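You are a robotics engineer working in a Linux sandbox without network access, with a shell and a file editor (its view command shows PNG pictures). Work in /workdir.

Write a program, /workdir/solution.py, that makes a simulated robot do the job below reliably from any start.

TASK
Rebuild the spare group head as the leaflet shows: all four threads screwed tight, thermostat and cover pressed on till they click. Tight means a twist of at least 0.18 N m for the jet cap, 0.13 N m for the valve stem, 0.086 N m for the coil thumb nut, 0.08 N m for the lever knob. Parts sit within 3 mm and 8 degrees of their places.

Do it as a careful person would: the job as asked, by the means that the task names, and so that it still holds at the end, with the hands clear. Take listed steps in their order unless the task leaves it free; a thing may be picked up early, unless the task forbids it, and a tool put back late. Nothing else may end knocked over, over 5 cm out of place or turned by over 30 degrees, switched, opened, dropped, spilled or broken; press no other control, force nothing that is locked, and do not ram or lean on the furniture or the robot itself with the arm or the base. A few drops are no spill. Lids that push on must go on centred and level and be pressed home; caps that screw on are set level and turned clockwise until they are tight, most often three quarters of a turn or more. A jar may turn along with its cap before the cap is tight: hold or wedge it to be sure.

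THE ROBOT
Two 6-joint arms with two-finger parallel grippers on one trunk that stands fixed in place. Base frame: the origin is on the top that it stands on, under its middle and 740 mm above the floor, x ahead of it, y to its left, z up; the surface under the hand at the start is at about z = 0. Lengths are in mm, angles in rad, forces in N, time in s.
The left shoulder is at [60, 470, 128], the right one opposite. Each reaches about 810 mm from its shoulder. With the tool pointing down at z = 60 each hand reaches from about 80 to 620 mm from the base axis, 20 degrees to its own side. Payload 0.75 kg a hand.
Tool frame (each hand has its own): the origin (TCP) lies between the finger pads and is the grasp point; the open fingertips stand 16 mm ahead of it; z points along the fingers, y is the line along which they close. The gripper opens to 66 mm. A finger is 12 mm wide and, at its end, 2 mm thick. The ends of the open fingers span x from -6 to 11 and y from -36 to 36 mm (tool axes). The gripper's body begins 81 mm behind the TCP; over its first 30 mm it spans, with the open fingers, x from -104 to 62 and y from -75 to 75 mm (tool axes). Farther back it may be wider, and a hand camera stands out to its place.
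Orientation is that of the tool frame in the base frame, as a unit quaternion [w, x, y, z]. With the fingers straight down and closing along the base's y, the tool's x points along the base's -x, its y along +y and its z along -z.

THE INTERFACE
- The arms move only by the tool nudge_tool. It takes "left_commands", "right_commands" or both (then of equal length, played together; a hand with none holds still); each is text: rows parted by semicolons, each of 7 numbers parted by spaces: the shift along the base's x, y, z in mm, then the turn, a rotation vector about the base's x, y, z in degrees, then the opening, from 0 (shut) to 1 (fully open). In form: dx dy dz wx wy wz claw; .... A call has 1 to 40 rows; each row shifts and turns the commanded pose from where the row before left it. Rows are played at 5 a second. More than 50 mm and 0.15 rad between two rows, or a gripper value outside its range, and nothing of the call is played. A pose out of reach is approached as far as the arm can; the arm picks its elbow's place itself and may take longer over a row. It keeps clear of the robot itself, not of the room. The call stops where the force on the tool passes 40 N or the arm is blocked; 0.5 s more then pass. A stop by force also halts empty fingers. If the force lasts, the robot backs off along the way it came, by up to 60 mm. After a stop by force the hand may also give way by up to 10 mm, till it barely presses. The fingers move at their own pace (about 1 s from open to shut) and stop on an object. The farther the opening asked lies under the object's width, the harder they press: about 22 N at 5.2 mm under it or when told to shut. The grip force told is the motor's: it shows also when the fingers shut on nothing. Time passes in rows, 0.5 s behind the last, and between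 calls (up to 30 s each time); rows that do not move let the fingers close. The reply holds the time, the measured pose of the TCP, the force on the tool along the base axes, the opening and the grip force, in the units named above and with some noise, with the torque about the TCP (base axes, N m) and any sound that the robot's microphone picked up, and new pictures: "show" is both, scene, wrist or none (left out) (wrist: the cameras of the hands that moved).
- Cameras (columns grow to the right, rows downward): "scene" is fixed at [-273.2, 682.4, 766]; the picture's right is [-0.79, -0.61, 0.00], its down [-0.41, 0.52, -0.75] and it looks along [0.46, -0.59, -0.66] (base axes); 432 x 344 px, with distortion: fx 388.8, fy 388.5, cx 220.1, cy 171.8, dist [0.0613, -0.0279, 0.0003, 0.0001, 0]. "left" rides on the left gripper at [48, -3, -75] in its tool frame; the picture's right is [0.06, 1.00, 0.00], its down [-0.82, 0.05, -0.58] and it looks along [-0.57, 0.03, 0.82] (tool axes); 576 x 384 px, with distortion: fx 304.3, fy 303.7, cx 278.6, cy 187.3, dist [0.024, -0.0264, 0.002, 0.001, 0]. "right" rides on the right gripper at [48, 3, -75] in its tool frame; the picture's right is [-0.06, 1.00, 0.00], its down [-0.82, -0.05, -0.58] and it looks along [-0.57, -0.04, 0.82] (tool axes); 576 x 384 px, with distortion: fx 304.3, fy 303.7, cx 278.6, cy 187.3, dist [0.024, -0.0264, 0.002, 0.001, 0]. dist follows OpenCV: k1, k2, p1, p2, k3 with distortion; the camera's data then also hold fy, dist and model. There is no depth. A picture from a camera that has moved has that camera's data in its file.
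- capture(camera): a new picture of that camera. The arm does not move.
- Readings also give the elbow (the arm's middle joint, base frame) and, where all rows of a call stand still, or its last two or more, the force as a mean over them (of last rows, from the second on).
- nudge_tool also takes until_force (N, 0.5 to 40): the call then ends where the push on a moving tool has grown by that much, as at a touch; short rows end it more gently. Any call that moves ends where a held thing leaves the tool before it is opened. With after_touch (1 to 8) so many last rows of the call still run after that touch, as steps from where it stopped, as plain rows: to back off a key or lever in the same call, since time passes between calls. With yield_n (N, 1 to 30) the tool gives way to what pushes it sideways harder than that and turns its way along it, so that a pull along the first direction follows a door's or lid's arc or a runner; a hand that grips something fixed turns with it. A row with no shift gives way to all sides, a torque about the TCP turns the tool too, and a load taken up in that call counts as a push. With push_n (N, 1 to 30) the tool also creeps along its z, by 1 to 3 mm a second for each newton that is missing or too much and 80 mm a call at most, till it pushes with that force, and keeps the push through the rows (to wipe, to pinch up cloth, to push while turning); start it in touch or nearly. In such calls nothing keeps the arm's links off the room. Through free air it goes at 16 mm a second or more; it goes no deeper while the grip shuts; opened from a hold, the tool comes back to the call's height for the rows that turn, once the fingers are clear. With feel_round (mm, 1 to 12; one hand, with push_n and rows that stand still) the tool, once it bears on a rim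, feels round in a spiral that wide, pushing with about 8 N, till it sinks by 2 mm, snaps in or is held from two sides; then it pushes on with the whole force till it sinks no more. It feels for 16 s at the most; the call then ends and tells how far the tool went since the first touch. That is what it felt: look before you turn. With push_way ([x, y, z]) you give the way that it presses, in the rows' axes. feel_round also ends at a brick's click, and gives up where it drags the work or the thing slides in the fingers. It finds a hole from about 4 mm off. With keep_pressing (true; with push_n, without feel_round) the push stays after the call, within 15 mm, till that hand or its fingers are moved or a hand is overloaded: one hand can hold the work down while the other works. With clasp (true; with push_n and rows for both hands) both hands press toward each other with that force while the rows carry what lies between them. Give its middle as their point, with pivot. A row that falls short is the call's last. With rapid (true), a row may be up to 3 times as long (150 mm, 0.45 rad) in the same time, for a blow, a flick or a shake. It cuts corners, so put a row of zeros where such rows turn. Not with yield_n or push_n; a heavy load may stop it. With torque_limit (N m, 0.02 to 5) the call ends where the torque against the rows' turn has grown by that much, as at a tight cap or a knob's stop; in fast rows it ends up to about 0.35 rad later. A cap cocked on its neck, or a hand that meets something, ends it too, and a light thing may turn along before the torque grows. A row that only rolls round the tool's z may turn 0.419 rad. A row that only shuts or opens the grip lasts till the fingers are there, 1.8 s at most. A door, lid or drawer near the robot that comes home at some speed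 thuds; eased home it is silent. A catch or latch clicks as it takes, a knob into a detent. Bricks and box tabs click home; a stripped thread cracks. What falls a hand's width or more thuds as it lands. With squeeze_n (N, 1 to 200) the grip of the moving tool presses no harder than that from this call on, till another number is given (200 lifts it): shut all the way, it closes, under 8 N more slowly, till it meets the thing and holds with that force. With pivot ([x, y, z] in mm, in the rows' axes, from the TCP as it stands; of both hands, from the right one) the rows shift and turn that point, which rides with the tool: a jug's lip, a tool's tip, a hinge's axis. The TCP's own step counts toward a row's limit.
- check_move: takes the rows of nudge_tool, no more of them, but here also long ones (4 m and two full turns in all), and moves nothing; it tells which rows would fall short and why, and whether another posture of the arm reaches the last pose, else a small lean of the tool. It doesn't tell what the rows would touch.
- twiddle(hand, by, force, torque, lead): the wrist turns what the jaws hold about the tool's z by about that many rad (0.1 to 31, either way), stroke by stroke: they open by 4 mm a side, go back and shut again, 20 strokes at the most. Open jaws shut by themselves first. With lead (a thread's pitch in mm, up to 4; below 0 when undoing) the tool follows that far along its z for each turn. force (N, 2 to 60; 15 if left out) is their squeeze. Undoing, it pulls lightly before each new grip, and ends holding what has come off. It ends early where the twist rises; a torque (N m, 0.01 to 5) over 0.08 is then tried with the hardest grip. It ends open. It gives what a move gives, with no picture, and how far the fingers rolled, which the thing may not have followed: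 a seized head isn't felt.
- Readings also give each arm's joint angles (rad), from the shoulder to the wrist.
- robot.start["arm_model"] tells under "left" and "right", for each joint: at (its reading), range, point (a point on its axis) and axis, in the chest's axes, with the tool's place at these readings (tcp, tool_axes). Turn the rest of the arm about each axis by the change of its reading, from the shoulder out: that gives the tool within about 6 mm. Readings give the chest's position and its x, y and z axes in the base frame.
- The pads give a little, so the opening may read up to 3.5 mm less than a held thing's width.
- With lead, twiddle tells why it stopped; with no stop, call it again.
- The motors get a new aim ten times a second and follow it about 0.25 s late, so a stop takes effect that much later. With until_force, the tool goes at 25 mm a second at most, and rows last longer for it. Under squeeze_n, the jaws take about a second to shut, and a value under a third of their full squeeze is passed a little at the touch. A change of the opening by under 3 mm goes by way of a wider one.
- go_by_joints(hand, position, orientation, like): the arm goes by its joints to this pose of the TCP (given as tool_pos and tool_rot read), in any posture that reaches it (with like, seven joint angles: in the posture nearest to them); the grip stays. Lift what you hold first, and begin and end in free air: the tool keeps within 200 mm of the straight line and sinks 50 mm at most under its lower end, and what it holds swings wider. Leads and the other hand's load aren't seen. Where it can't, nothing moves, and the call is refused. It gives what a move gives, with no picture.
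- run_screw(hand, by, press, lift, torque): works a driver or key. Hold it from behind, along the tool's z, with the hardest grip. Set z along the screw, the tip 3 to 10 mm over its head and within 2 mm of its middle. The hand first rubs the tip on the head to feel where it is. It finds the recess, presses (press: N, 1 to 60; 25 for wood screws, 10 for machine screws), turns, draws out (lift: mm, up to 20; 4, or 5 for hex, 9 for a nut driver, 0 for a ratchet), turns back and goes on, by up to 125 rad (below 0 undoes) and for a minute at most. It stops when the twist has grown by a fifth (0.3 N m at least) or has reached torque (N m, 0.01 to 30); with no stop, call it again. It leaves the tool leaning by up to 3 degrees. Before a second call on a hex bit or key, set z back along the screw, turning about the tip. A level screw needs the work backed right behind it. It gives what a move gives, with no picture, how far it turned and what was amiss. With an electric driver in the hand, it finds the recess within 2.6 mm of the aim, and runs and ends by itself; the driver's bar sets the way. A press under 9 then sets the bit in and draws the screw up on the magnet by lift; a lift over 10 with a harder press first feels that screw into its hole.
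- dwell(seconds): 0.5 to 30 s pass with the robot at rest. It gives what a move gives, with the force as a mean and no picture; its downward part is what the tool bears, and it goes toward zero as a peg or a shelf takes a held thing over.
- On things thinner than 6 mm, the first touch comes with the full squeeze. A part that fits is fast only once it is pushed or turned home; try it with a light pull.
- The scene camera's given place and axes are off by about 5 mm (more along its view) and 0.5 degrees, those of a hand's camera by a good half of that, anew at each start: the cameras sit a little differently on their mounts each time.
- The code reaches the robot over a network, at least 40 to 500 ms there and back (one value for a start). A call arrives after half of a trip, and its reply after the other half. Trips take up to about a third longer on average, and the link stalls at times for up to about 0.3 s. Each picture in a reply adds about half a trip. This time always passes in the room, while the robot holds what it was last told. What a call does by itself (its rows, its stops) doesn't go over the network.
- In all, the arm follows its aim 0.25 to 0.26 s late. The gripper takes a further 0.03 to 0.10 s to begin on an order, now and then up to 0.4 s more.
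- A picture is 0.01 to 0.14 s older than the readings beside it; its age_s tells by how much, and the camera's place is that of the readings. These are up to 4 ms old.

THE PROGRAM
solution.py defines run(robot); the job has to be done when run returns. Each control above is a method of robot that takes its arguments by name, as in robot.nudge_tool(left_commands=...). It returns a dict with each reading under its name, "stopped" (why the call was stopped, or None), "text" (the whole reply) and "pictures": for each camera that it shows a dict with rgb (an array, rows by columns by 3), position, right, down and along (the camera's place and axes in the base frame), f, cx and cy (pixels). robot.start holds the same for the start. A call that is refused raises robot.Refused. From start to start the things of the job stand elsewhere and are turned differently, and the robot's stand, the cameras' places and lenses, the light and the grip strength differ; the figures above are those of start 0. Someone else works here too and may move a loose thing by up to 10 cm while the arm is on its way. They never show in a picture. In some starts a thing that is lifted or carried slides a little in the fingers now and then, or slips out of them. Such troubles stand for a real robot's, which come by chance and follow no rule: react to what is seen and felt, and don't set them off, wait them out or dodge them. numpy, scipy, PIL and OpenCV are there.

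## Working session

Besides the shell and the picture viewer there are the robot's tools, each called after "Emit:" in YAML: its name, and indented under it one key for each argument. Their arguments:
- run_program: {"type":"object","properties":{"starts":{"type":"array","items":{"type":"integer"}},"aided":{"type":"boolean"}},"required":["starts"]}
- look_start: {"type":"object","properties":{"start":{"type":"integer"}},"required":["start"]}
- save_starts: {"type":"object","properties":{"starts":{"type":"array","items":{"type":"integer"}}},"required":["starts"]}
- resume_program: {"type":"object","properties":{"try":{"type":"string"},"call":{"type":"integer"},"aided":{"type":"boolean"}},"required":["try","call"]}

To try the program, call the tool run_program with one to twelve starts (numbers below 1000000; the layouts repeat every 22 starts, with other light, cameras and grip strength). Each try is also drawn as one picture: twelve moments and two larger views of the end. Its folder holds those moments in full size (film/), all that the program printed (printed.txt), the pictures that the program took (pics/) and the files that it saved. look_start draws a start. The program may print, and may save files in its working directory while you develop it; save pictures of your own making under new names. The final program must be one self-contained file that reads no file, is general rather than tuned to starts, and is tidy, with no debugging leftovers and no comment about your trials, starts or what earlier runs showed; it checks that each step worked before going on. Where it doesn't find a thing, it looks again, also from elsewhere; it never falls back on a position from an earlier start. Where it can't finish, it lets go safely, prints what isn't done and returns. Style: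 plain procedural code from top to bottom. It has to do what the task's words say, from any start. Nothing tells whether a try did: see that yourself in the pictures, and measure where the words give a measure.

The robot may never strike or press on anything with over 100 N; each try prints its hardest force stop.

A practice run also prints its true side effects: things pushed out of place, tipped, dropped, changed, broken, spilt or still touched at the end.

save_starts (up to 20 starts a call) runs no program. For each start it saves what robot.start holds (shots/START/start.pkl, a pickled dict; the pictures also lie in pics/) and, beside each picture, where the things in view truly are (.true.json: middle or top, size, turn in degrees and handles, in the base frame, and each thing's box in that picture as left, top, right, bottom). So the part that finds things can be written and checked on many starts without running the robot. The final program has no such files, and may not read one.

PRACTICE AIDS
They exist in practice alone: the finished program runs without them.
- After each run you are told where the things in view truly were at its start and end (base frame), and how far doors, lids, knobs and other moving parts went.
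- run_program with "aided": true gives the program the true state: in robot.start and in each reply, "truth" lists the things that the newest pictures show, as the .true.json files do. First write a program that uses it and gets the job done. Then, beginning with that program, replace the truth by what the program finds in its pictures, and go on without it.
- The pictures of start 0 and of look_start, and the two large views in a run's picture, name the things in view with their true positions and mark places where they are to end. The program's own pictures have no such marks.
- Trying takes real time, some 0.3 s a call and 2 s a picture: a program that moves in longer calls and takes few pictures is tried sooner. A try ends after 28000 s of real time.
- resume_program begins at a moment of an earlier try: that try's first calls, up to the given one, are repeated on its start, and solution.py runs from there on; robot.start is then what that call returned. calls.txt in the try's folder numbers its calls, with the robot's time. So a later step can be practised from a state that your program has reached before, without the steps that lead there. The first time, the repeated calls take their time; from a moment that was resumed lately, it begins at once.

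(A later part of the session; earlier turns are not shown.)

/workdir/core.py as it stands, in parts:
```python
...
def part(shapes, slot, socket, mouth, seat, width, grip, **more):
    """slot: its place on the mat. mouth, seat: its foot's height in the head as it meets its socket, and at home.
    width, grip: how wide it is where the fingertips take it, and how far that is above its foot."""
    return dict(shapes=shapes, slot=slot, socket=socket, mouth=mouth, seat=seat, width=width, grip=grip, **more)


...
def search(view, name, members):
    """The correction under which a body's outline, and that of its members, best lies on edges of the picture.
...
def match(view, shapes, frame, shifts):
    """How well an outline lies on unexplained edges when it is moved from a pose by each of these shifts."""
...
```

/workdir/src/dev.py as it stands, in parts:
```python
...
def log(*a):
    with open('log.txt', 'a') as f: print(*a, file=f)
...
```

Emit:
run_program:
  starts: [0,1,2,3,4,5,6,7,8,9,10,11]
  aided: true

```text
start 0: the program ran to its end; ended at 1150 s after 620 calls; force stops 0; side effects: none; picture: runs/018_start0/film.png
truly, at the start (base frame, mm): spare group head middle [143.0, 5.0, 50.0], turned -90.0 degrees; red seal middle [12.0, 239.0, 17.0], turned -90.0 degrees; red seal middle [12.0, 187.0, 17.0], turned -90.0 degrees; brass jet middle [12.0, 291.0, 19.0], turned -90.0 degrees; mesh strainer middle [12.0, 343.0, 16.0], turned -90.0 degrees; valve plunger middle [68.0, 291.0, 25.0], turned -90.0 degrees; valve spring middle [68.0, 239.0, 15.0], turned -90.0 degrees; heater cartridge middle [124.0, 343.0, 27.0], turned -90.0 degrees; heater cartridge middle [124.0, 291.0, 27.0], turned -90.0 degrees; temperature probe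 middle [124.0, 239.0, 28.0], turned -90.0 degrees; chrome jacket middle [220.0, -245.0, 48.0], turned -90.0 degrees; jet cap middle [68.0, 343.0, 23.0], turned -90.0 degrees; valve stem middle [68.0, 187.0, 38.0], turned -90.0 degrees; safety thermostat middle [124.0, 187.0, 18.0], turned -90.0 degrees; coil thumb nut middle [190.0, 210.0, 14.0], turned -90.0 degrees; group cover middle [62.0, -231.0, 25.0], turned -90.0 degrees
truly, at the end (base frame, mm): spare group head middle [143.0, 5.0, 50.0], turned -90.0 degrees; chrome jacket middle [143.0, 24.0, 90.0], turned -94.0 degrees; group cover middle [143.0, 24.0, 135.0], turned -91.0 degrees; lever knob middle [142.0, -78.0, 107.0], turned -90.0 degrees; group head parts board middle [137.0, 274.0, 11.0], turned -91.0 degrees; group head fittings board middle [140.0, -245.0, 4.0], turned -90.0 degrees; green t-shirt middle [253.0, 633.0, 44.0]; group head leaflet middle [421.0, 4.0, 133.0], turned -89.0 degrees
The group head is rebuilt.

start 1: the program ran to its end; ended at 1141 s after 651 calls; force stops 0; side effects: none; picture: runs/018_start1/film.png
truly, at the start (base frame, mm): spare group head middle [147.0, 15.0, 50.0], turned -81.0 degrees; red seal middle [12.0, 239.0, 17.0], turned -90.0 degrees; red seal middle [12.0, 187.0, 17.0], turned -90.0 degrees; mesh strainer middle [12.0, 343.0, 16.0], turned -90.0 degrees; valve plunger middle [68.0, 291.0, 25.0], turned -90.0 degrees; heater cartridge middle [124.0, 343.0, 27.0], turned -90.0 degrees; heater cartridge middle [124.0, 291.0, 27.0], turned -90.0 degrees; temperature probe middle [124.0, 239.0, 28.0], turned -90.0 degrees; thick washer middle [190.0, 270.0, 17.0], turned -90.0 degrees; chrome jacket middle [215.0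, -245.0, 48.0], turned -94.0 degrees; jet cap middle [68.0, 343.0, 23.0], turned -90.0 degrees; valve stem middle [68.0, 187.0, 38.0], turned -90.0 degrees; safety thermostat middle [124.0, 187.0, 18.0], turned -90.0 degrees; coil thumb nut middle [190.0, 210.0, 14.0], turned -90.0 degrees; group cover middle [58.0, -220.0, 25.0], turned -94.0 degrees; lever knob middle [260.0, 210.0, 27.0], turned -90.0 degrees
truly, at the end (base frame, mm): spare group head middle [147.0, 15.0, 50.0], turned -81.0 degrees; chrome jacket middle [144.0, 34.0, 90.0], turned -89.0 degrees; group cover middle [144.0, 34.0, 135.0], turned -85.0 degrees; lever knob middle [160.0, -67.0, 107.0], turned -78.0 degrees; group head parts board middle [138.0, 269.0, 11.0], turned -90.0 degrees; group head fittings board middle [135.0, -239.0, 4.0], turned -94.0 degrees; group head leaflet middle [432.0, 43.0, 133.0], turned -89.0 degrees; green t-shirt middle [253.0, 633.0, 44.0]
The group head is rebuilt.

start 2: the program ran to its end; ended at 1209 s after 622 calls; force stops 0; side effects: none; picture: runs/018_start2/film.png
truly, at the start (base frame, mm): spare group head middle [175.0, 12.0, 50.0], turned -85.0 degrees; red seal middle [12.0, 239.0, 17.0], turned -90.0 degrees; red seal middle [12.0, 187.0, 17.0], turned -90.0 degrees; brass jet middle [12.0, 291.0, 19.0], turned -90.0 degrees; mesh strainer middle [12.0, 343.0, 16.0], turned -90.0 degrees; valve plunger middle [68.0, 291.0, 25.0], turned -90.0 degrees; valve spring middle [68.0, 239.0, 15.0], turned -90.0 degrees; heater cartridge middle [124.0, 343.0, 27.0], turned -90.0 degrees; heater cartridge middle [124.0, 291.0, 27.0], turned -90.0 degrees; temperature probe middle [124.0, 239.0, 28.0], turned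 -90.0 degrees; solenoid coil middle [190.0, 333.0, 24.0], turned -90.0 degrees; thick washer middle [190.0, 270.0, 17.0], turned -90.0 degrees; chrome jacket middle [217.0, -240.0, 48.0], turned -91.0 degrees; jet cap middle [68.0, 343.0, 23.0], turned -90.0 degrees; valve stem middle [68.0, 187.0, 38.0], turned -90.0 degrees; safety thermostat middle [124.0, 187.0, 18.0], turned -90.0 degrees
truly, at the end (base frame, mm): spare group head middle [175.0, 12.0, 50.0], turned -85.0 degrees; chrome jacket middle [173.0, 32.0, 90.0], turned -87.0 degrees; group cover middle [173.0, 31.0, 135.0], turned -85.0 degrees; lever knob middle [182.0, -70.0, 107.0], turned -80.0 degrees; group head parts board middle [139.0, 271.0, 11.0], turned -91.0 degrees; group head fittings board middle [137.0, -239.0, 4.0], turned -91.0 degrees; group head leaflet middle [443.0, -23.0, 133.0], turned -93.0 degrees; green t-shirt middle [253.0, 633.0, 44.0]
thumb nut: the thumb nut is not where it was
The group head is rebuilt.

start 3: the program ran to its end; ended at 1353 s after 736 calls; force stops 0; side effects: none; picture: runs/018_start3/film.png
truly, at the start (base frame, mm): spare group head middle [155.0, 22.0, 50.0], turned -88.0 degrees; red seal middle [12.0, 239.0, 17.0], turned -90.0 degrees; red seal middle [12.0, 187.0, 17.0], turned -90.0 degrees; brass jet middle [12.0, 291.0, 19.0], turned -90.0 degrees; mesh strainer middle [12.0, 343.0, 16.0], turned -90.0 degrees; valve plunger middle [68.0, 291.0, 25.0], turned -90.0 degrees; valve spring middle [68.0, 239.0, 15.0], turned -90.0 degrees; heater cartridge middle [124.0, 343.0, 27.0], turned -90.0 degrees; heater cartridge middle [124.0, 291.0, 27.0], turned -90.0 degrees; temperature probe middle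 [124.0, 239.0, 28.0], turned -90.0 degrees; thick washer middle [190.0, 270.0, 17.0], turned -90.0 degrees; chrome jacket middle [220.0, -245.0, 48.0], turned -90.0 degrees; jet cap middle [68.0, 343.0, 23.0], turned -90.0 degrees; valve stem middle [68.0, 187.0, 38.0], turned -90.0 degrees; safety thermostat middle [124.0, 187.0, 18.0], turned -90.0 degrees; coil thumb nut middle [190.0, 210.0, 14.0], turned -90.0 degrees
truly, at the end (base frame, mm): spare group head middle [155.0, 21.0, 50.0], turned -88.0 degrees; chrome jacket middle [155.0, 40.0, 90.0], turned -88.0 degrees; group cover middle [154.0, 40.0, 135.0], turned -87.0 degrees; lever knob middle [159.0, -62.0, 107.0], turned -101.0 degrees; group head parts board middle [138.0, 275.0, 11.0], turned -91.0 degrees; group head fittings board middle [140.0, -245.0, 4.0], turned -90.0 degrees; group head leaflet middle [429.0, -43.0, 133.0], turned -94.0 degrees; green t-shirt middle [253.0, 633.0, 44.0]
spring: the spring does not show in its place
The group head is rebuilt.

start 4: the program ran to its end; ended at 1661 s after 800 calls; force stops 0; side effects: none; picture: runs/018_start4/film.png
truly, at the start (base frame, mm): spare group head middle [160.0, -15.0, 50.0], turned -88.0 degrees; red seal middle [12.0, 239.0, 17.0], turned -90.0 degrees; red seal middle [12.0, 187.0, 17.0], turned -90.0 degrees; mesh strainer middle [12.0, 343.0, 16.0], turned -90.0 degrees; valve plunger middle [68.0, 291.0, 25.0], turned -90.0 degrees; heater cartridge middle [124.0, 343.0, 27.0], turned -90.0 degrees; heater cartridge middle [124.0, 291.0, 27.0], turned -90.0 degrees; temperature probe middle [124.0, 239.0, 28.0], turned -90.0 degrees; solenoid coil middle [190.0, 333.0, 24.0], turned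 -90.0 degrees; thick washer middle [190.0, 270.0, 17.0], turned -90.0 degrees; chrome jacket middle [224.0, -247.0, 48.0], turned -91.0 degrees; jet cap middle [68.0, 343.0, 23.0], turned -90.0 degrees; valve stem middle [68.0, 187.0, 38.0], turned -90.0 degrees; safety thermostat middle [124.0, 187.0, 18.0], turned -90.0 degrees; coil thumb nut middle [190.0, 210.0, 14.0], turned -90.0 degrees; group cover middle [67.0, -230.0, 25.0], turned -91.0 degrees
truly, at the end (base frame, mm): spare group head middle [160.0, -15.0, 50.0], turned -88.0 degrees; heater cartridge middle [197.0, 20.0, 82.0], turned -88.0 degrees; heater cartridge middle [198.0, -12.0, 82.0], turned -88.0 degrees; temperature probe middle [121.0, 17.0, 83.0], turned -88.0 degrees; solenoid coil middle [158.0, 28.0, 96.0], turned -88.0 degrees; chrome jacket middle [160.0, 4.0, 90.0], turned -94.0 degrees; jet cap middle [160.0, -26.0, 81.0], turned 150.0 degrees; coil thumb nut middle [158.0, 29.0, 121.0], turned -109.0 degrees; group cover middle [67.0, -230.0, 25.0], turned -91.0 degrees; lever knob middle [163.0, -98.0, 115.0], turned -85.0 degrees; group head fittings board middle [144.0, -246.0, 4.0], turned -91.0 degrees; group head leaflet middle [447.0, 13.0, 133.0], turned -96.0 degrees; group head parts board middle [138.0, 273.0, 11.0], turned -91.0 degrees
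jet: the fingers missed the jet
lever knob: the left arm does not reach that far
lever knob: the left arm does not reach that far
lever knob: the lever knob does not enter its place
lever knob: the lever knob does not enter its place
lever knob: the left arm does not reach that far
Stopped: the left arm does not reach that far. Not done: lever knob, cover.
0 * side, 190)) @ spin(-side * 55 * DEG) @ DOWN, opening=FULL_OPENING)
    ~~~~~~^^^^^^^^^^^^^^^^^^^^^^^^^^^^^^^^^^^^^^^^^^^^^^^^^^^^^^^^^^^^^^^^^^^^^^^^^^^^^^^^^^^^^^^^^^
  File "solution.py", line 1495, in g
    r = f(*a, **k); after(r, *a, **k); return r
  File "solution.py", line 869, in travel
    if not follow(hand, path[1:], take_up=.015, rest=2, **options) and (
           ~~~~~~^^^^^^^^^^^^^^^^^^^^^^^^^^^^^^^^^^^^^^^^^^^^^^^^^
  File "solution.py", line 678, in follow
    raise Trouble(f'the {hand} arm does not reach that far')
<run_path>.Trouble: the left arm does not reach that far

start 5: the program ran to its end; ended at 1275 s after 696 calls; force stops 0; side effects: none; picture: runs/018_start5/film.png
truly, at the start (base frame, mm): spare group head middle [167.0, -7.0, 50.0], turned -101.0 degrees; red seal middle [9.0, 246.0, 17.0], turned -91.0 degrees; red seal middle [8.0, 194.0, 17.0], turned -91.0 degrees; brass jet middle [10.0, 298.0, 19.0], turned -91.0 degrees; mesh strainer middle [11.0, 350.0, 16.0], turned -91.0 degrees; valve plunger middle [66.0, 296.0, 25.0], turned -91.0 degrees; valve spring middle [65.0, 244.0, 15.0], turned -91.0 degrees; heater cartridge middle [123.0, 347.0, 27.0], turned -91.0 degrees; heater cartridge middle [122.0, 295.0, 27.0], turned -91.0 degrees; temperature probe middle [121.0, 243.0, 28.0], turned -91.0 degrees; solenoid coil middle [189.0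, 336.0, 24.0], turned -91.0 degrees; thick washer middle [188.0, 273.0, 17.0], turned -91.0 degrees; chrome jacket middle [233.0, -248.0, 48.0], turned -90.0 degrees; jet cap middle [67.0, 348.0, 23.0], turned -91.0 degrees; valve stem middle [64.0, 192.0, 38.0], turned -91.0 degrees; safety thermostat middle [120.0, 191.0, 18.0], turned -91.0 degrees
truly, at the end (base frame, mm): spare group head middle [167.0, -7.0, 50.0], turned -101.0 degrees; chrome jacket middle [171.0, 12.0, 90.0], turned -103.0 degrees; group cover middle [171.0, 12.0, 135.0], turned -100.0 degrees; lever knob middle [151.0, -88.0, 107.0], turned -97.0 degrees; group head fittings board middle [153.0, -249.0, 4.0], turned -90.0 degrees; group head parts board middle [137.0, 272.0, 11.0], turned -92.0 degrees; group head leaflet middle [444.0, -15.0, 133.0], turned -89.0 degrees; green t-shirt middle [253.0, 633.0, 44.0]
The group head is rebuilt.

start 6: the program ran to its end; ended at 1903 s after 784 calls; force stops 0; side effects: none; picture: runs/018_start6/film.png
truly, at the start (base frame, mm): spare group head middle [137.0, 42.0, 50.0], turned -94.0 degrees; red seal middle [12.0, 239.0, 17.0], turned -90.0 degrees; red seal middle [12.0, 187.0, 17.0], turned -90.0 degrees; brass jet middle [12.0, 291.0, 19.0], turned -90.0 degrees; mesh strainer middle [12.0, 343.0, 16.0], turned -90.0 degrees; valve plunger middle [68.0, 291.0, 25.0], turned -90.0 degrees; valve spring middle [68.0, 239.0, 15.0], turned -90.0 degrees; heater cartridge middle [124.0, 343.0, 27.0], turned -90.0 degrees; heater cartridge middle [124.0, 291.0, 27.0], turned -90.0 degrees; temperature probe middle [124.0, 239.0, 28.0], turned -90.0 degrees; solenoid coil middle [190.0, 333.0, 24.0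], turned -90.0 degrees; thick washer middle [190.0, 270.0, 17.0], turned -90.0 degrees; chrome jacket middle [209.0, -246.0, 48.0], turned -90.0 degrees; jet cap middle [68.0, 343.0, 23.0], turned -90.0 degrees; valve stem middle [68.0, 187.0, 38.0], turned -90.0 degrees; safety thermostat middle [124.0, 187.0, 18.0], turned -90.0 degrees
truly, at the end (base frame, mm): spare group head middle [137.0, 42.0, 50.0], turned -94.0 degrees; chrome jacket middle [138.0, 61.0, 90.0], turned -96.0 degrees; jet cap middle [136.0, 31.0, 81.0], turned -102.0 degrees; group cover middle [138.0, 61.0, 135.0], turned -97.0 degrees; lever knob middle [131.0, -41.0, 107.0], turned -94.0 degrees; group head parts board middle [141.0, 273.0, 11.0], turned -91.0 degrees; group head fittings board middle [129.0, -246.0, 4.0], turned -90.0 degrees; group head leaflet middle [425.0, -14.0, 133.0], turned -87.0 degrees; green t-shirt middle [253.0, 633.0, 44.0]
jet: the jet does not show in its place
jet cap: the jet cap does not enter its place
lever knob: the lever knob slipped out of the fingers
The group head is rebuilt.

start 7: the program ran to its end; ended at 1360 s after 624 calls; force stops 0; side effects: none; picture: runs/018_start7/film.png
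truly, at the start (base frame, mm): spare group head middle [173.0, 14.0, 50.0], turned -85.0 degrees; red seal middle [12.0, 239.0, 17.0], turned -90.0 degrees; red seal middle [12.0, 187.0, 17.0], turned -90.0 degrees; brass jet middle [12.0, 291.0, 19.0], turned -90.0 degrees; mesh strainer middle [12.0, 343.0, 16.0], turned -90.0 degrees; valve plunger middle [68.0, 291.0, 25.0], turned -90.0 degrees; valve spring middle [68.0, 239.0, 15.0], turned -90.0 degrees; heater cartridge middle [124.0, 343.0, 27.0], turned -90.0 degrees; heater cartridge middle [124.0, 291.0, 27.0], turned -90.0 degrees; temperature probe middle [124.0, 239.0, 28.0], turned -90.0 degrees; solenoid coil middle [190.0, 333.0, 24.0], turned -90.0 degrees; thick washer middle [190.0, 270.0, 17.0], turned -90.0 degrees; chrome jacket middle [215.0, -270.0, 48.0], turned -99.0 degrees; jet cap middle [68.0, 343.0, 23.0], turned -90.0 degrees; valve stem middle [68.0, 187.0, 38.0], turned -90.0 degrees; safety thermostat middle [124.0, 187.0, 18.0], turned -90.0 degrees
truly, at the end (base frame, mm): spare group head middle [173.0, 14.0, 50.0], turned -85.0 degrees; chrome jacket middle [171.0, 33.0, 90.0], turned -100.0 degrees; group cover middle [171.0, 33.0, 135.0], turned -93.0 degrees; lever knob middle [179.0, -69.0, 107.0], turned -101.0 degrees; group head parts board middle [138.0, 276.0, 11.0], turned -91.0 degrees; group head fittings board middle [136.0, -257.0, 4.0], turned -99.0 degrees; green t-shirt middle [253.0, 633.0, 44.0]; group head leaflet middle [444.0, 2.0, 133.0], turned -87.0 degrees
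The group head is rebuilt.

start 8: the program ran to its end; ended at 305 s after 169 calls; force stops 0; side effects: none; picture: runs/018_start8/film.png
truly, at the start (base frame, mm): spare group head middle [169.0, -17.0, 50.0], turned -92.0 degrees; red seal middle [12.0, 239.0, 17.0], turned -90.0 degrees; red seal middle [12.0, 187.0, 17.0], turned -90.0 degrees; brass jet middle [12.0, 291.0, 19.0], turned -90.0 degrees; mesh strainer middle [12.0, 343.0, 16.0], turned -90.0 degrees; valve plunger middle [68.0, 291.0, 25.0], turned -90.0 degrees; valve spring middle [68.0, 239.0, 15.0], turned -90.0 degrees; heater cartridge middle [124.0, 343.0, 27.0], turned -90.0 degrees; heater cartridge middle [124.0, 291.0, 27.0], turned -90.0 degrees; temperature probe middle [124.0, 239.0, 28.0], turned -90.0 degrees; solenoid coil middle [190.0, 333.0, 24.0], turned -90.0 degrees; thick washer middle [190.0, 270.0, 17.0], turned -90.0 degrees; chrome jacket middle [223.0, -241.0, 48.0], turned -89.0 degrees; jet cap middle [68.0, 343.0, 23.0], turned -90.0 degrees; valve stem middle [68.0, 187.0, 38.0], turned -90.0 degrees; safety thermostat middle [124.0, 187.0, 18.0], turned -90.0 degrees
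truly, at the end (base frame, mm): spare group head middle [169.0, -17.0, 50.0], turned -92.0 degrees; red seal middle [169.0, -28.0, 64.0], turned -93.0 degrees; red seal middle [171.0, 26.0, 64.0], turned -93.0 degrees; brass jet middle [169.0, -28.0, 74.0], turned -92.0 degrees; mesh strainer middle [12.0, 344.0, 16.0], turned -90.0 degrees; valve plunger middle [68.0, 292.0, 25.0], turned -90.0 degrees; valve spring middle [68.0, 240.0, 15.0], turned -90.0 degrees; heater cartridge middle [124.0, 343.0, 27.0], turned -90.0 degrees; heater cartridge middle [124.0, 291.0, 27.0], turned -90.0 degrees; temperature probe middle [124.0, 239.0, 28.0], turned -90.0 degrees; solenoid coil middle [190.0, 333.0, 24.0], turned -90.0 degrees; thick washer middle [190.0, 270.0, 17.0], turned -90.0 degrees; chrome jacket middle [223.0, -241.0, 48.0], turned -89.0 degrees; jet cap middle [68.0, 344.0, 23.0], turned -90.0 degrees; valve stem middle [68.0, 188.0, 38.0], turned -90.0 degrees; safety thermostat middle [124.0, 187.0, 18.0], turned -90.0 degrees
jet: the fingers missed the jet
Stopped: the strainer is out of reach. Not done: strainer, jet cap, plunger, spring, valve stem, first heater, second heater, thermostat, probe, coil, washer, thumb nut, jacket, lever knob, cover.

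start 9: the program ran to its end; ended at 1123 s after 603 calls; force stops 0; side effects: none; picture: runs/018_start9/film.png
truly, at the start (base frame, mm): spare group head middle [170.0, 7.0, 50.0], turned -63.0 degrees; red seal middle [12.0, 239.0, 17.0], turned -90.0 degrees; red seal middle [12.0, 187.0, 17.0], turned -90.0 degrees; brass jet middle [12.0, 291.0, 19.0], turned -90.0 degrees; mesh strainer middle [12.0, 343.0, 16.0], turned -90.0 degrees; valve plunger middle [68.0, 291.0, 25.0], turned -90.0 degrees; valve spring middle [68.0, 239.0, 15.0], turned -90.0 degrees; heater cartridge middle [124.0, 343.0, 27.0], turned -90.0 degrees; heater cartridge middle [124.0, 291.0, 27.0], turned -90.0 degrees; temperature probe middle [124.0, 239.0, 28.0], turned -90.0 degrees; solenoid coil middle [190.0, 333.0, 24.0], turned -90.0 degrees; thick washer middle [190.0, 270.0, 17.0], turned -90.0 degrees; chrome jacket middle [225.0, -265.0, 48.0], turned -95.0 degrees; jet cap middle [68.0, 343.0, 23.0], turned -90.0 degrees; valve stem middle [68.0, 187.0, 38.0], turned -90.0 degrees; safety thermostat middle [124.0, 187.0, 18.0], turned -90.0 degrees
truly, at the end (base frame, mm): spare group head middle [170.0, 7.0, 50.0], turned -63.0 degrees; chrome jacket middle [161.0, 24.0, 90.0], turned -73.0 degrees; group cover middle [161.0, 24.0, 135.0], turned -68.0 degrees; lever knob middle [208.0, -67.0, 107.0], turned -63.0 degrees; group head parts board middle [139.0, 273.0, 11.0], turned -91.0 degrees; group head fittings board middle [146.0, -257.0, 4.0], turned -95.0 degrees; group head leaflet middle [440.0, 42.0, 133.0], turned -88.0 degrees; green t-shirt middle [253.0, 633.0, 44.0]
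jacket: the jacket does not show in its place
The group head is rebuilt.

start 10: the program ran to its end; ended at 1063 s after 548 calls; force stops 0; side effects: none; picture: runs/018_start10/film.png
truly, at the start (base frame, mm): spare group head middle [153.0, -15.0, 50.0], turned -91.0 degrees; red seal middle [12.0, 239.0, 17.0], turned -90.0 degrees; red seal middle [12.0, 187.0, 17.0], turned -90.0 degrees; mesh strainer middle [12.0, 343.0, 16.0], turned -90.0 degrees; heater cartridge middle [124.0, 343.0, 27.0], turned -90.0 degrees; heater cartridge middle [124.0, 291.0, 27.0], turned -90.0 degrees; temperature probe middle [124.0, 239.0, 28.0], turned -90.0 degrees; solenoid coil middle [190.0, 333.0, 24.0], turned -90.0 degrees; thick washer middle [190.0, 270.0, 17.0], turned -90.0 degrees; chrome jacket middle [223.0, -248.0, 48.0], turned -93.0 degrees; jet cap middle [68.0, 343.0, 23.0], turned -90.0 degrees; valve stem middle [68.0, 187.0, 38.0], turned -90.0 degrees; safety thermostat middle [124.0, 187.0, 18.0], turned -90.0 degrees; coil thumb nut middle [190.0, 210.0, 14.0], turned -90.0 degrees; group cover middle [66.0, -226.0, 25.0], turned -93.0 degrees; lever knob middle [260.0, 210.0, 27.0], turned -90.0 degrees
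truly, at the end (base frame, mm): spare group head middle [153.0, -15.0, 50.0], turned -91.0 degrees; heater cartridge middle [192.0, 18.0, 82.0], turned -91.0 degrees; heater cartridge middle [191.0, -13.0, 82.0], turned -91.0 degrees; temperature probe middle [116.0, 20.0, 83.0], turned -91.0 degrees; solenoid coil middle [153.0, 30.0, 96.0], turned -91.0 degrees; chrome jacket middle [153.0, 3.0, 90.0], turned -99.0 degrees; jet cap middle [153.0, -26.0, 81.0], turned -32.0 degrees; coil thumb nut middle [154.0, 29.0, 121.0], turned -129.0 degrees; group cover middle [66.0, -226.0, 25.0], turned -93.0 degrees; lever knob middle [152.0, -98.0, 115.0], turned -90.0 degrees; group head fittings board middle [143.0, -244.0, 4.0], turned -93.0 degrees; group head leaflet middle [426.0, -45.0, 133.0], turned -90.0 degrees; group head parts board middle [137.0, 273.0, 11.0], turned -91.0 degrees
lever knob: the left arm does not reach that far
Stopped: the left arm does not reach that far. Not done: lever knob, cover.
0 * side, 190)) @ spin(-side * 55 * DEG) @ DOWN, opening=FULL_OPENING)
    ~~~~~~^^^^^^^^^^^^^^^^^^^^^^^^^^^^^^^^^^^^^^^^^^^^^^^^^^^^^^^^^^^^^^^^^^^^^^^^^^^^^^^^^^^^^^^^^^
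  File "solution.py", line 1495, in g
    r = f(*a, **k); after(r, *a, **k); return r
  File "solution.py", line 869, in travel
    if not follow(hand, path[1:], take_up=.015, rest=2, **options) and (
           ~~~~~~^^^^^^^^^^^^^^^^^^^^^^^^^^^^^^^^^^^^^^^^^^^^^^^^^
  File "solution.py", line 678, in follow
    raise Trouble(f'the {hand} arm does not reach that far')
<run_path>.Trouble: the left arm does not reach that far

start 11: the program ran to its end; ended at 1111 s after 614 calls; force stops 0; side effects: none; picture: runs/018_start11/film.png
truly, at the start (base frame, mm): spare group head middle [149.0, 33.0, 50.0], turned -100.0 degrees; red seal middle [10.0, 235.0, 17.0], turned -90.0 degrees; red seal middle [11.0, 183.0, 17.0], turned -90.0 degrees; brass jet middle [10.0, 287.0, 19.0], turned -90.0 degrees; mesh strainer middle [9.0, 339.0, 16.0], turned -90.0 degrees; valve plunger middle [66.0, 288.0, 25.0], turned -90.0 degrees; valve spring middle [66.0, 236.0, 15.0], turned -90.0 degrees; heater cartridge middle [121.0, 340.0, 27.0], turned -90.0 degrees; heater cartridge middle [122.0, 288.0, 27.0], turned -90.0 degrees; temperature probe middle [122.0, 236.0, 28.0], turned -90.0 degrees; solenoid coil middle [187.0, 331.0, 24.0], turned -90.0 degrees; thick washer middle [188.0, 268.0, 17.0], turned -90.0 degrees; chrome jacket middle [213.0, -249.0, 48.0], turned -93.0 degrees; jet cap middle [65.0, 340.0, 23.0], turned -90.0 degrees; valve stem middle [67.0, 184.0, 38.0], turned -90.0 degrees; safety thermostat middle [123.0, 184.0, 18.0], turned -90.0 degrees
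truly, at the end (base frame, mm): spare group head middle [149.0, 33.0, 50.0], turned -100.0 degrees; chrome jacket middle [152.0, 50.0, 90.0], turned -106.0 degrees; group cover middle [152.0, 51.0, 135.0], turned -104.0 degrees; lever knob middle [134.0, -49.0, 107.0], turned -111.0 degrees; group head parts board middle [137.0, 266.0, 11.0], turned -90.0 degrees; group head fittings board middle [133.0, -245.0, 4.0], turned -93.0 degrees; group head leaflet middle [437.0, 3.0, 133.0], turned -84.0 degrees
The group head is rebuilt.
```

```bash
cd /workdir
for k in 0 1 2 3 4 5 6 7 8 9 10 11; do echo "-- $k: $(grep -E '^##|^   !' runs/018_start$k/log.txt | grep -v "torque_limit" | cut -c1-130 | head -12)"; tail -1 runs/018_start$k/log.txt; done
```

```text
-- 0:    ! 320 nudge_tool {} None | heard: snap
   ! 588 nudge_tool {} None | heard: snap
END calls 593 clock 1149.7 cpu 217.63080351
-- 1:    ! 327 nudge_tool {} None | heard: snap
   ! 619 nudge_tool {} None | heard: snap
END calls 624 clock 1141.4 cpu 212.467347973
-- 2:    ! 290 nudge_tool {} None | heard: snap
   ! 293 nudge_tool {} None | heard: pop
   ! 298 nudge_tool {'squeeze_n': 200} None | heard: snap
   ! 299 nudge_tool {} None | heard: pop
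   ! 306 nudge_tool {} None | heard: snap
## Trouble: the thumb nut is not where it was  call 361 t765
   ! 580 nudge_tool {} None | heard: snap
END calls 585 clock 1209.2 cpu 266.701020959
-- 3: ## Trouble: the spring does not show in its place  call 249 t502
   ! 397 nudge_tool {} None | heard: snap
   ! 694 nudge_tool {} None | heard: snap
END calls 699 clock 1353.3 cpu 259.78757835
-- 4: ## Trouble: the fingers missed the jet  call 72 t179
   ! 84 nudge_tool {} None | left hand out of reach, approached as far as the arm can: row 2 (row 2: the arm would meet the robot'
   ! 85 nudge_tool {} None | left hand out of reach, approached as far as the arm can: row 1 (row 1: the arm would meet the robot'
   ! 87 nudge_tool {} None | left hand out of reach, approached as far as the arm can: row 1 (row 1: the arm would meet the robot'
   ! 88 nudge_tool {} None | left hand out of reach, approached as far as the arm can: row 1 (row 1: the arm would meet the robot'
   ! 90 nudge_tool {} None | left hand out of reach, approached as far as the arm can: row 1 (row 1: the arm would meet the robot'
   ! 91 nudge_tool {} None | left hand out of reach, approached as far as the arm can: row 1 (row 1: the arm would meet the robot'
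   ! 93 nudge_tool {} None | left hand out of reach, approached as far as the arm can: row 1 (row 1: the arm would meet the robot'
   ! 376 nudge_tool {} None | heard: snap
## Trouble: the left arm does not reach that far  call 544 t1166
## Trouble: the left arm does not reach that far  call 563 t1240
## Trouble: the lever knob does not enter its place  call 623 t1383
END calls 735 clock 1660.9 cpu 427.498828428
-- 5:    ! 375 nudge_tool {} None | heard: snap
   ! 662 nudge_tool {} None | heard: snap
END calls 667 clock 1274.7 cpu 242.14425728
-- 6: ## Trouble: the jet does not show in its place  call 61 t165
## Trouble: the jet cap does not enter its place  call 147 t401
   ! 389 nudge_tool {} None | heard: snap
   ! 567 nudge_tool {} stopped in row 2 (left hand): the held thing left the tool; the commanded pose is now the measured one | 
## Trouble: the lever knob slipped out of the fingers  call 575 t1339
   ! 698 nudge_tool {} None | heard: snap
END calls 703 clock 1902.5 cpu 529.826798998
-- 7:    ! 330 nudge_tool {} None | heard: snap
   ! 591 nudge_tool {} None | heard: snap
END calls 596 clock 1359.5 cpu 209.995557814
-- 8: ## Trouble: the fingers missed the jet  call 100 t210
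## Unfinished: the strainer is out of reach  call 110 t298
END calls 111 clock 305.2 cpu 134.05851652
-- 9:    ! 292 nudge_tool {} None | heard: snap
## Trouble: the jacket does not show in its place  call 452 t882
   ! 564 nudge_tool {} None | heard: snap
END calls 569 clock 1122.9 cpu 228.487945341
-- 10:    ! 323 nudge_tool {} None | heard: snap
## Trouble: the left arm does not reach that far  call 519 t1060
## Trouble: the left arm does not reach that far  call 520 t1063
## Trouble: the left arm does not reach that far  call 520 t1063
END calls 520 clock 1063.0 cpu 212.547774522
-- 11:    ! 290 nudge_tool {} None | heard: snap
   ! 299 nudge_tool {} None | heard: pop
   ! 309 nudge_tool {} None | heard: snap
   ! 582 nudge_tool {} None | heard: snap
END calls 587 clock 1111.1 cpu 216.610537186
```

```bash
cd /workdir && sed -n '/== pick left jet  /,$p' runs/018_start8/log.txt | sed -E 's/ +/ /g' | cut -c1-200 | head -80
```

```text
== pick left jet call 75 t 160
 76 l TR t168 z50.8 err -0.79 -0.22 -1.51 rot 0.3 0.1 -0.3 lead 0+++00 w41.4 F[-1.0, 0.5, 1.8]
 LOOK 25 call 76 mat 0.60/262 jet 0.77/72 spring 0.42/44
 loose 0.77 [-0.08 0.04 -0.53 0.77 -0.11 0.24]
 77 l st t171 z35.7 err -0.01 -0.22 -0.01 rot -0.2 -0.2 -0.3 lead +++00+ w21.6 F[0.9, 0.5, 1.5]
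 78 l st t173 z21.0 err 0.50 -0.10 0.17 rot -0.2 -0.3 -0.2 lead +++0-+ w21.6 F[-0.1, -0.8, 2.3]
 79 fingers 0.0 -> 11.0 F20.1
 80 l st t175 z38.9 err 0.64 0.99 0.37 rot 0.1 -0.3 0.2 lead +--+0- w11.0 F[-0.1, 0.3, -2.3]
== insert left jet call 80 t 175
 81 l TR t180 z94.0 err 2.33 -0.31 1.52 rot 0.1 -0.3 0.3 lead 0+++-- w11.0 F[-0.2, -0.4, 1.2]
 LOOK 26 call 81 head 0.63/383 jet 0.50/90 [ 1.75 -0.03 29.35] [-0.16 0.26]
 truth brass jet [ 29.89 3.38 107. ] tilt 0 yaw -92.0 [96.0, 117.0] est [ 29.19 2.42 105.95] {}
 loose 0.47 [-0.24 -0.59 -1.7 0.78 -0.6 -0.06]
 82 l st t182 z81.0 err -0.19 0.89 0.08 rot 0.3 -0.1 -0.1 lead ++++-- w11.0 F[1.0, -0.9, 0.1]
 LOOK 27 call 82 head 0.62/371 jet 0.48/91 [ 1.48 -0.02 29.45] [0.42 0.24]
 truth brass jet [28.99 0.35 92. ] tilt 0 yaw -92.0 [82.0, 103.0] est [28.5 -0.25 91.61] {}
 loose 0.49 [ 1.77 3. 0.37 8.24 -4.88 0.3 ]
 88 l LU t190 -> False at [ 0.32 -0.73 79.26] tilt [-0.41 0.15] ++++0- w11.0 F[0.0, -2.1, 0.4]
 89 l LO 10.262890426251502 t191 -> True at [-0.39 -1.36 72.04] tilt [0.03 0.25] 0+-++- w11.0 F[1.4, -0.5, 4.2]
 90 l PR 4 t193 -> True at [ 0.16 -0.79 69.55] tilt [-0.19 0.11] 0+0++0 w11.0 F[1.2, -4.7, 2.3]
 91 l st t194 z61.5 err -0.11 -0.32 1.19 rot -0.2 0.1 0.1 lead -+++0- w11.0 F[0.6, -0.3, 0.9]
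== release left jet call 92 t 195
 93 fingers 18.0 -> 18.0 F0.1
 94 l st t197 z98.8 err -0.05 -0.46 2.41 rot -0.1 -0.1 0.1 lead 0--000 w18.0 F[0.2, 0.6, -2.7]
 95 fingers 60.0 -> 60.0 F0.0
 LOOK 28 call 95 head 0.63/520 jet 0.60/72
 truth brass jet [29.99 0.38 74. ] tilt 0 yaw -92.0 [63.0, 84.0] est [29.55 0.25 73.04] {}
 loose 0.73 [ 0.48 -0.79 -4.42 2.83 -3.83 -0.03]
== bring jet call 95 t 198
 grasp turn -30 lean 0 checks 1 swing -0
== pick left jet call 95 t 198
 96 l TR t204 z101.1 err 0.84 0.51 -1.18 rot 0.1 -0.2 -0.1 lead ++000+ w40.9 F[-0.7, -0.9, 1.8]
 LOOK 29 call 96 head 0.64/499 jet 0.63/57
 truth brass jet [29.99 0.38 74. ] tilt 0 yaw -92.0 [63.0, 84.0] est [29.74 0.38 70.97] {}
 loose 0.65 [-0.06 0.25 0.48 -0.01 0.63 -0.55]
 97 l st t207 z88.5 err 0.84 1.32 -0.86 rot 0.2 -0.1 -0.1 lead -+++-+ w20.8 F[-0.4, -0.5, 2.7]
 98 l st t208 z73.6 err -0.70 -0.53 1.40 rot -0.0 -0.2 0.1 lead ++++-- w20.8 F[1.6, -0.3, 1.1]
 99 l st t209 z73.3 err 0.55 0.13 -0.63 rot 0.0 -0.1 0.1 lead -+++-- w20.8 F[-0.1, -1.1, 0.6]
 100 fingers 0.0 -> 17.5 F19.9
## Trouble: the fingers missed the jet call 100 t210
== let_go jet call 100 t 210
 101 fingers 18.0 -> 18.4 F0.6
 102 l st t214 z112.0 err 0.29 -1.09 1.32 rot -0.0 -0.2 0.4 lead --000- w17.9 F[0.7, 0.8, -1.4]
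== find jet call 103 t 215
 104 l TR t218 z178.3 err -0.03 2.09 -0.30 rot -0.0 -0.0 0.0 lead --0+0- w65.9 F[1.4, -4.6, 1.2]
 LOOK 30 call 104 
 LOOK 31 call 104 head 0.70/703
 truth brass jet [29.99 0.38 74. ] tilt 0 yaw -92.0 [63.0, 84.0] est [ 6.16 -135.49 70.92] {}
 105 l TR t224 z178.3 err -1.77 -0.47 -1.04 rot -0.1 0.3 -0.5 lead ++-0++ w65.9 F[-0.6, 3.9, -0.8]
 LOOK 32 call 105 mat 0.90/34
 LOOK 33 call 105 head 0.67/771
 truth brass jet [29.99 0.38 74. ] tilt 0 yaw -92.0 [63.0, 84.0] est [ 6.17 -135.4 70.93] {}
 106 l TR t229 z178.3 err 0.69 -0.08 1.97 rot -0.4 -0.1 0.3 lead --+00- w65.9 F[0.1, -4.6, 0.8]
 LOOK 34 call 106 
 LOOK 35 call 106 head 0.72/657
 truth brass jet [29.99 0.38 74. ] tilt 0 yaw -92.0 [63.0, 84.0] est [ 6.15 -135.3 70.93] {}
 refine 0.29 at [ 251.95 -127.69 4.95] tilt 90 axis [ 0.99 -0.17 -0. ]
 refine 0.28 at [ 193.87 -121.87 4.93] tilt 89 axis [1. 0.04 0.01]
 refine 0.20 at [ 134.22 -126.43 5.87] tilt 90 axis [-0.95 -0.33 -0. ]
 refine 0.23 at [ 109.38 -129.35 5.58] tilt 91 axis [-0.95 -0.31 -0.02]
 refine 0.15 at [ 253.45 -119.14 5.31] tilt 91 axis [ 0.87 -0.48 -0.01]
 refine 0.09 at [ 134.21 -126.98 5.69] tilt 87 axis [-0.88 0.47 0.06]
 refine 0.51 at [164.59 -26.1 60.02] tilt 5 axis [-0.06 -0.07 1. ]
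 SR left jet [165.69 -25.58 62. ] 221 125 -> 0.51 at [164.59 -26.1 60.02] tilt 5 axis [-0.06 -0.07 1. ] t229 cpu 110 [('brass jet', [169.0, -28.0, 74.0], 0), ('jet cap', [68.0, 344.0, 23.0], 0)]
 107 l TR t263 z113.4 err 0.71 -0.09 -1.36 rot -0.1 0.1 0.1 lead 0+++0- w65.9 F[-0.1, -0.2, 1.0]
 LOOK 36 call 107 
 LOOK 37 call 107 head 0.61/579
 truth brass jet [29.99 0.38 74. ] tilt 0 yaw -92.0 [63.0, 84.0] est [30.22 0.26 70.42] {}
 108 l TR t269 z113.4 err -2.52 -1.07 1.67 rot -0.4 0.3 -0.1 lead 0++0-0 w65.9 F[0.4, 0.1, 1.2]
 LOOK 38 call 108 
 LOOK 39 call 108 head 0.61/561
 truth brass jet [29.99 0.38 74. ] tilt 0 yaw -92.0 [63.0, 84.0] est [30.23 0.27 70.4 ] {}
 109 l TR t274 z113.4 err 1.14 -0.56 1.36 rot -0.3 -0.3 0.3 lead -0+0-- w65.9 F[-1.1, 4.2, -0.7]
 LOOK 40 call 109 
 LOOK 41 call 109 head 0.59/556
 truth brass jet [29.99 0.38 74. ] tilt 0 yaw -92.0 [63.0, 84.0] est [30.19 0.26 70.47] {}
 refine 0.15 at [148.11 -40.45 67.4 ] tilt 93 axis [-0.79 0.61 -0.05]
 refine 0.11 at [157.89 -28.74 67.32] tilt 83 axis [-0.75 0.65 0.13]
 refine 0.24 at [174.25 -42.16 67.66] tilt 93 axis [ 0.87 0.48 -0.05]
 refine 0.23 at [193.12 -33.62 68.22] tilt 88 axis [-0.96 -0.29 0.03]
```

```bash
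cd /workdir && cat > loose.py <<'E'
import sys,re,glob,collections,numpy as np
rows=[]
for d in sorted(glob.glob('runs/%s_start*'%sys.argv[1]),key=lambda s:int(s.split('start')[1])):
    k=d.split('start')[1]; ctx=part=None
    for l in open(d+'/log.txt'):
        m=re.match(r'== (\w+) (?:left |right )?([a-z ]+?)  call',l)
        if m: ctx,part=m.groups(); nth=0
        m=re.match(r' LOOK (\d+)',l)
        if m and part:
            n=int(m.group(1)); q=re.search(r'(?:^| )'+part.replace(' ','_')+r' ([\d.]+)/(\d+)',l); q=(float(q.group(1)),int(q.group(2))) if q else (0,0); nth+=1
        m=re.match(r'    loose ([\d.]+) \[(.*)\]',l)
        if m: rows.append((k,n,ctx+str(min(nth,2)),part,q[0],q[1],float(m.group(1)),np.array(m.group(2).split(),float)))
by=collections.defaultdict(list)
for r in rows: by[r[3],r[2]].append(r)
parts=list(dict.fromkeys(r[3] for r in rows))
for p in parts:
    print('%-13s'%p,' | '.join('%s %02d-%02d-%02d'%(c[:3]+c[-1],*(100*np.percentile([r[4] for r in by[p,c]],[0,50,100]))) for c in ('pick1','insert1','insert2','release1','screw1','screw2') if by[p,c]))
print('gain>.1 or tight<.3:')
for r in rows:
    if r[6]>r[4]+.1 or r[4]<.3: print(*r[:7],np.round(r[7],1))
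E
python3 loose.py 018
```

```text
jet seal      pic1 77-79-82 | ins1 56-61-68 | ins2 51-57-70 | rel1 54-65-72
valve seal    pic1 68-80-83 | ins1 54-60-64 | ins2 49-56-66 | rel1 57-66-76
jet           pic1 62-73-83 | ins1 34-50-56 | ins2 36-48-60 | rel1 38-56-74
strainer      pic1 47-60-70 | ins1 36-45-56 | ins2 36-48-56 | rel1 42-64-73
jet cap       pic1 62-74-81 | ins1 40-56-67 | ins2 28-55-73 | rel1 42-77-87 | scr1 56-62-72 | scr2 54-61-73
plunger       pic1 48-59-68 | ins1 30-39-43 | ins2 28-36-47 | rel1 42-53-68
spring        pic1 34-47-63 | ins1 36-44-51 | ins2 39-46-69 | rel1 43-52-64
valve stem    pic1 62-73-77 | ins1 60-63-69 | ins2 59-64-69 | rel1 57-64-71 | scr1 59-69-72 | scr2 53-61-74
first heater  pic1 56-71-82 | ins1 62-72-75 | ins2 59-67-77 | rel1 85-89-93
second heater pic1 81-87-93 | ins1 63-75-80 | ins2 63-71-84 | rel1 72-86-90
thermostat    pic1 54-60-67 | ins1 32-43-52 | ins2 39-49-56 | rel1 44-56-66
probe         pic1 68-73-83 | ins1 46-56-63 | ins2 52-56-61 | rel1 86-89-93
coil          pic1 69-75-81 | ins1 54-69-74 | ins2 60-68-76 | rel1 72-78-81
washer        pic1 48-62-77 | ins1 53-64-71 | ins2 52-65-76 | rel1 56-62-74
thumb nut     pic1 00-59-69 | ins1 46-55-61 | ins2 43-53-56 | rel1 42-51-59 | scr1 46-61-65 | scr2 40-49-53
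jacket        pic1 42-48-57 | ins1 53-62-66 | ins2 53-61-71 | rel1 55-61-66
lever knob    pic1 62-69-87 | ins1 62-66-72 | ins2 08-63-73 | rel1 80-84-89 | scr1 54-64-75 | scr2 60-66-72
cover         pic1 50-62-74 | ins1 44-47-56 | ins2 45-51-66 | rel1 65-66-74
gain>.1 or tight<.3:
0 30 insert1 jet cap 0.62 153 0.74 [-2.1 -2.1 -4.3 -1.3  1.9 -0.1]
0 80 screw2 thumb nut 0.5 98 0.63 [-0.9  0.8  2.3  0.3 -0.4  0. ]
0 84 release1 jacket 0.56 155 0.7 [ 0.8 -0.4 -1.1 -1.1 -1.  -0. ]
1 32 insert1 jet cap 0.54 158 0.68 [ 0.2  0.   1.  -0.1 -0.5 -0. ]
1 78 insert2 washer 0.57 115 0.67 [-0.4  0.5  1.3  4.3  2.7  0.1]
1 86 screw2 thumb nut 0.5 105 0.62 [-0.6  0.9  2.7 -4.  -0.2 -0.3]
2 13 insert2 jet seal 0.56 152 0.67 [ 0.1 -0.4 -0.6 -3.4 -0.3 -0.1]
2 22 release1 jet 0.54 72 0.7 [ 0.3  0.6 -2.1  4.  -1.7  0.4]
2 26 release1 strainer 0.6 82 0.72 [-0.8 -1.8  1.4 -8.2  3.3 -0.1]
2 27 pick1 strainer 0.48 77 0.59 [-0.3 -0.4 -0.7 -0.4  0.7 -0.2]
2 41 pick1 spring 0.48 64 0.6 [-0.6 -0.8 -0.1 -2.7  1.9  0. ]
2 60 insert1 thermostat 0.39 57 0.5 [-1.6 -0.3 -3.5 -0.1 -2.8 -0.1]
2 79 pick1 thumb nut 0.0 98 0.01 [ 0.9  1.6 -0.  -0.1  0.2  0. ]
2 99 insert1 jacket 0.63 128 0.74 [-1.1 -0.5  2.   0.5  0.7 -0.4]
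2 108 pick1 cover 0.62 204 0.77 [ 0.  -0.3  1.  -0.7  0.2 -0. ]
3 18 release1 valve seal 0.58 108 0.73 [-0.6  0.4  0.8  0.1 -1.6 -0.1]
3 22 release1 jet 0.44 72 0.58 [-0.7  0.6 -2.6  4.1  3.5 -0.3]
3 26 release1 strainer 0.61 82 0.72 [-0.1  0.8  2.5  1.8  0.   0. ]
3 39 insert2 plunger 0.29 53 0.32 [ 0.2 -0.8 -2.   1.   0.6 -0. ]
3 44 release1 spring 0.48 61 0.63 [-0.4  1.6  6.2 -5.2 -2.  -0.1]
3 50 release1 spring 0.49 50 0.62 [-0.4  2.4 10.2 -7.  -2.1  0.2]
3 106 insert1 jacket 0.66 126 0.77 [-0.5 -0.3  1.2  0.3  0.4 -0.2]
3 115 pick1 cover 0.57 212 0.69 [-0.1 -0.2  0.6 -1.3  0.2 -0. ]
4 22 release1 jet 0.56 72 0.68 [ 0.3 -0.7 -3.   1.2 -2.2  1.3]
4 36 pick1 strainer 0.57 80 0.69 [-0.1 -1.2  0.4 -4.1  0.4 -0. ]
4 41 release1 strainer 0.72 82 0.89 [ 1.6  1.2  1.7  4.7 -7.3  0. ]
4 42 pick1 strainer 0.51 78 0.64 [-1.2 -1.1  0.6 -3.1  2.9 -0.3]
4 56 pick1 spring 0.45 69 0.61 [-0.  -1.2 -0.2 -2.8  0.8 -0. ]
4 61 release1 spring 0.49 68 0.61 [ 0.2  1.   5.5 -7.4 -2.9 -0. ]
4 141 insert2 lever knob 0.5 81 0.7 [-0.   0.1 -0.  -0.2 -0.3 -0.1]
5 28 release1 strainer 0.6 79 0.75 [-0.4 -1.1  1.7 -6.   1.  -0. ]
5 43 pick1 spring 0.34 64 0.45 [ 0.4 -1.3 -0.  -2.8 -1.5  0. ]
5 48 release1 spring 0.48 64 0.63 [  0.9  -1.2   4.  -12.9  -4.6   0.3]
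5 50 insert1 spring 0.45 58 0.63 [-0.5  2.1 -0.7 10.5  3.  -0.6]
5 89 pick1 washer 0.62 99 0.81 [-0.5 -0.2  1.7  0.  -1.4  0. ]
5 98 screw2 thumb nut 0.4 100 0.57 [-1.6  1.   3.1  2.9 -0.3  0.1]
5 100 insert1 jacket 0.63 136 0.76 [-0.8 -0.4  1.6  0.5  0.5 -0.3]
5 107 screw1 lever knob 0.58 100 0.68 [-0.2 -0.8  1.8 -0.2 -0.2 -0. ]
6 22 release1 jet 0.49 72 0.63 [  3.5  -5.3  -1.7 -12.9  -8.1   2.8]
6 36 insert1 strainer 0.36 87 0.51 [-1.7 -4.7 -4.9 -9.9  3.7 -0.1]
6 46 insert2 jet cap 0.49 101 0.63 [ 0.  -0.   1.2 -0.4 -0.5  0.1]
6 50 insert2 jet cap 0.29 102 0.41 [-0.2  1.5 -2.6  1.  -0.4  0.1]
6 118 insert1 jacket 0.54 137 0.67 [-0.6 -0.9  2.1  0.6  1.1 -0.5]
6 124 insert2 lever knob 0.28 127 0.6 [-0.3  0.2 -0.2 -1.2 -0.   0.1]
6 126 insert2 lever knob 0.08 125 0.6 [-0.8  1.3 -3.4 -1.4  0.   0.2]
6 212 pick1 cover 0.5 213 0.74 [ 0.7 -1.1  1.8 -1.2  0.6 -0. ]
7 22 release1 jet 0.53 72 0.68 [-1.   0.3 -2.5  3.1  4.8  0.3]
7 34 insert1 jet cap 0.56 159 0.7 [-2.2 -2.5 -4.5 -1.6  2.1 -0.2]
7 62 insert1 thermostat 0.4 60 0.51 [-1.2 -0.3  0.4 -1.   6.  -0.1]
7 86 insert1 jacket 0.58 133 0.76 [-0.3 -1.2  0.6  1.8  0.3 -1.3]
8 28 release1 jet 0.6 72 0.73 [ 0.5 -0.8 -4.4  2.8 -3.8 -0. ]
9 17 insert2 valve seal 0.66 152 0.78 [-0.2 -0.4 -0.8 -2.1  1.7 -0. ]
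9 39 insert2 spring 0.45 60 0.57 [-0.4  0.4  0.9 -0.7  0.3 -0.4]
9 78 screw2 thumb nut 0.53 100 0.67 [-1.   0.6  2.   1.1  3.  -0. ]
9 80 insert1 jacket 0.53 123 0.65 [-0.5 -1.3  0.5  1.5  0.1 -1. ]
9 82 release1 jacket 0.57 137 0.71 [ 3.5  0.4 -2.6 -1.9 -3.  -0. ]
10 24 release1 jet 0.57 70 0.69 [-0.2  0.9 -1.9  4.5  1.6 -0.2]
10 26 insert1 strainer 0.42 80 0.6 [-2.7  3.  -5.8  5.3  3.6 -0. ]
10 31 insert2 jet cap 0.65 147 0.78 [ 0.1 -0.1  1.4 -0.4 -0.3  0.1]
10 39 pick1 spring 0.5 62 0.61 [-0.2 -1.  -0.1 -2.   0.5 -0. ]
10 44 release1 spring 0.52 62 0.67 [  0.7  -1.4   5.4 -15.3  -2.9   0.4]
11 27 pick1 jet cap 0.62 119 0.79 [-0.  -2.4  0.8 -5.  -0.2  0. ]
11 37 pick1 spring 0.41 64 0.52 [ 0.1 -1.1  0.  -2.9  0.2 -0.1]
11 60 release1 thermostat 0.49 67 0.6 [0.4 1.2 1.9 5.  1.8 0.1]
11 84 screw2 thumb nut 0.46 96 0.6 [-1.2  0.9  2.6 -0.2  3.3 -0.1]
11 95 pick1 cover 0.54 208 0.74 [-0.3 -1.4  1.9 -1.3  0.2 -0. ]
```

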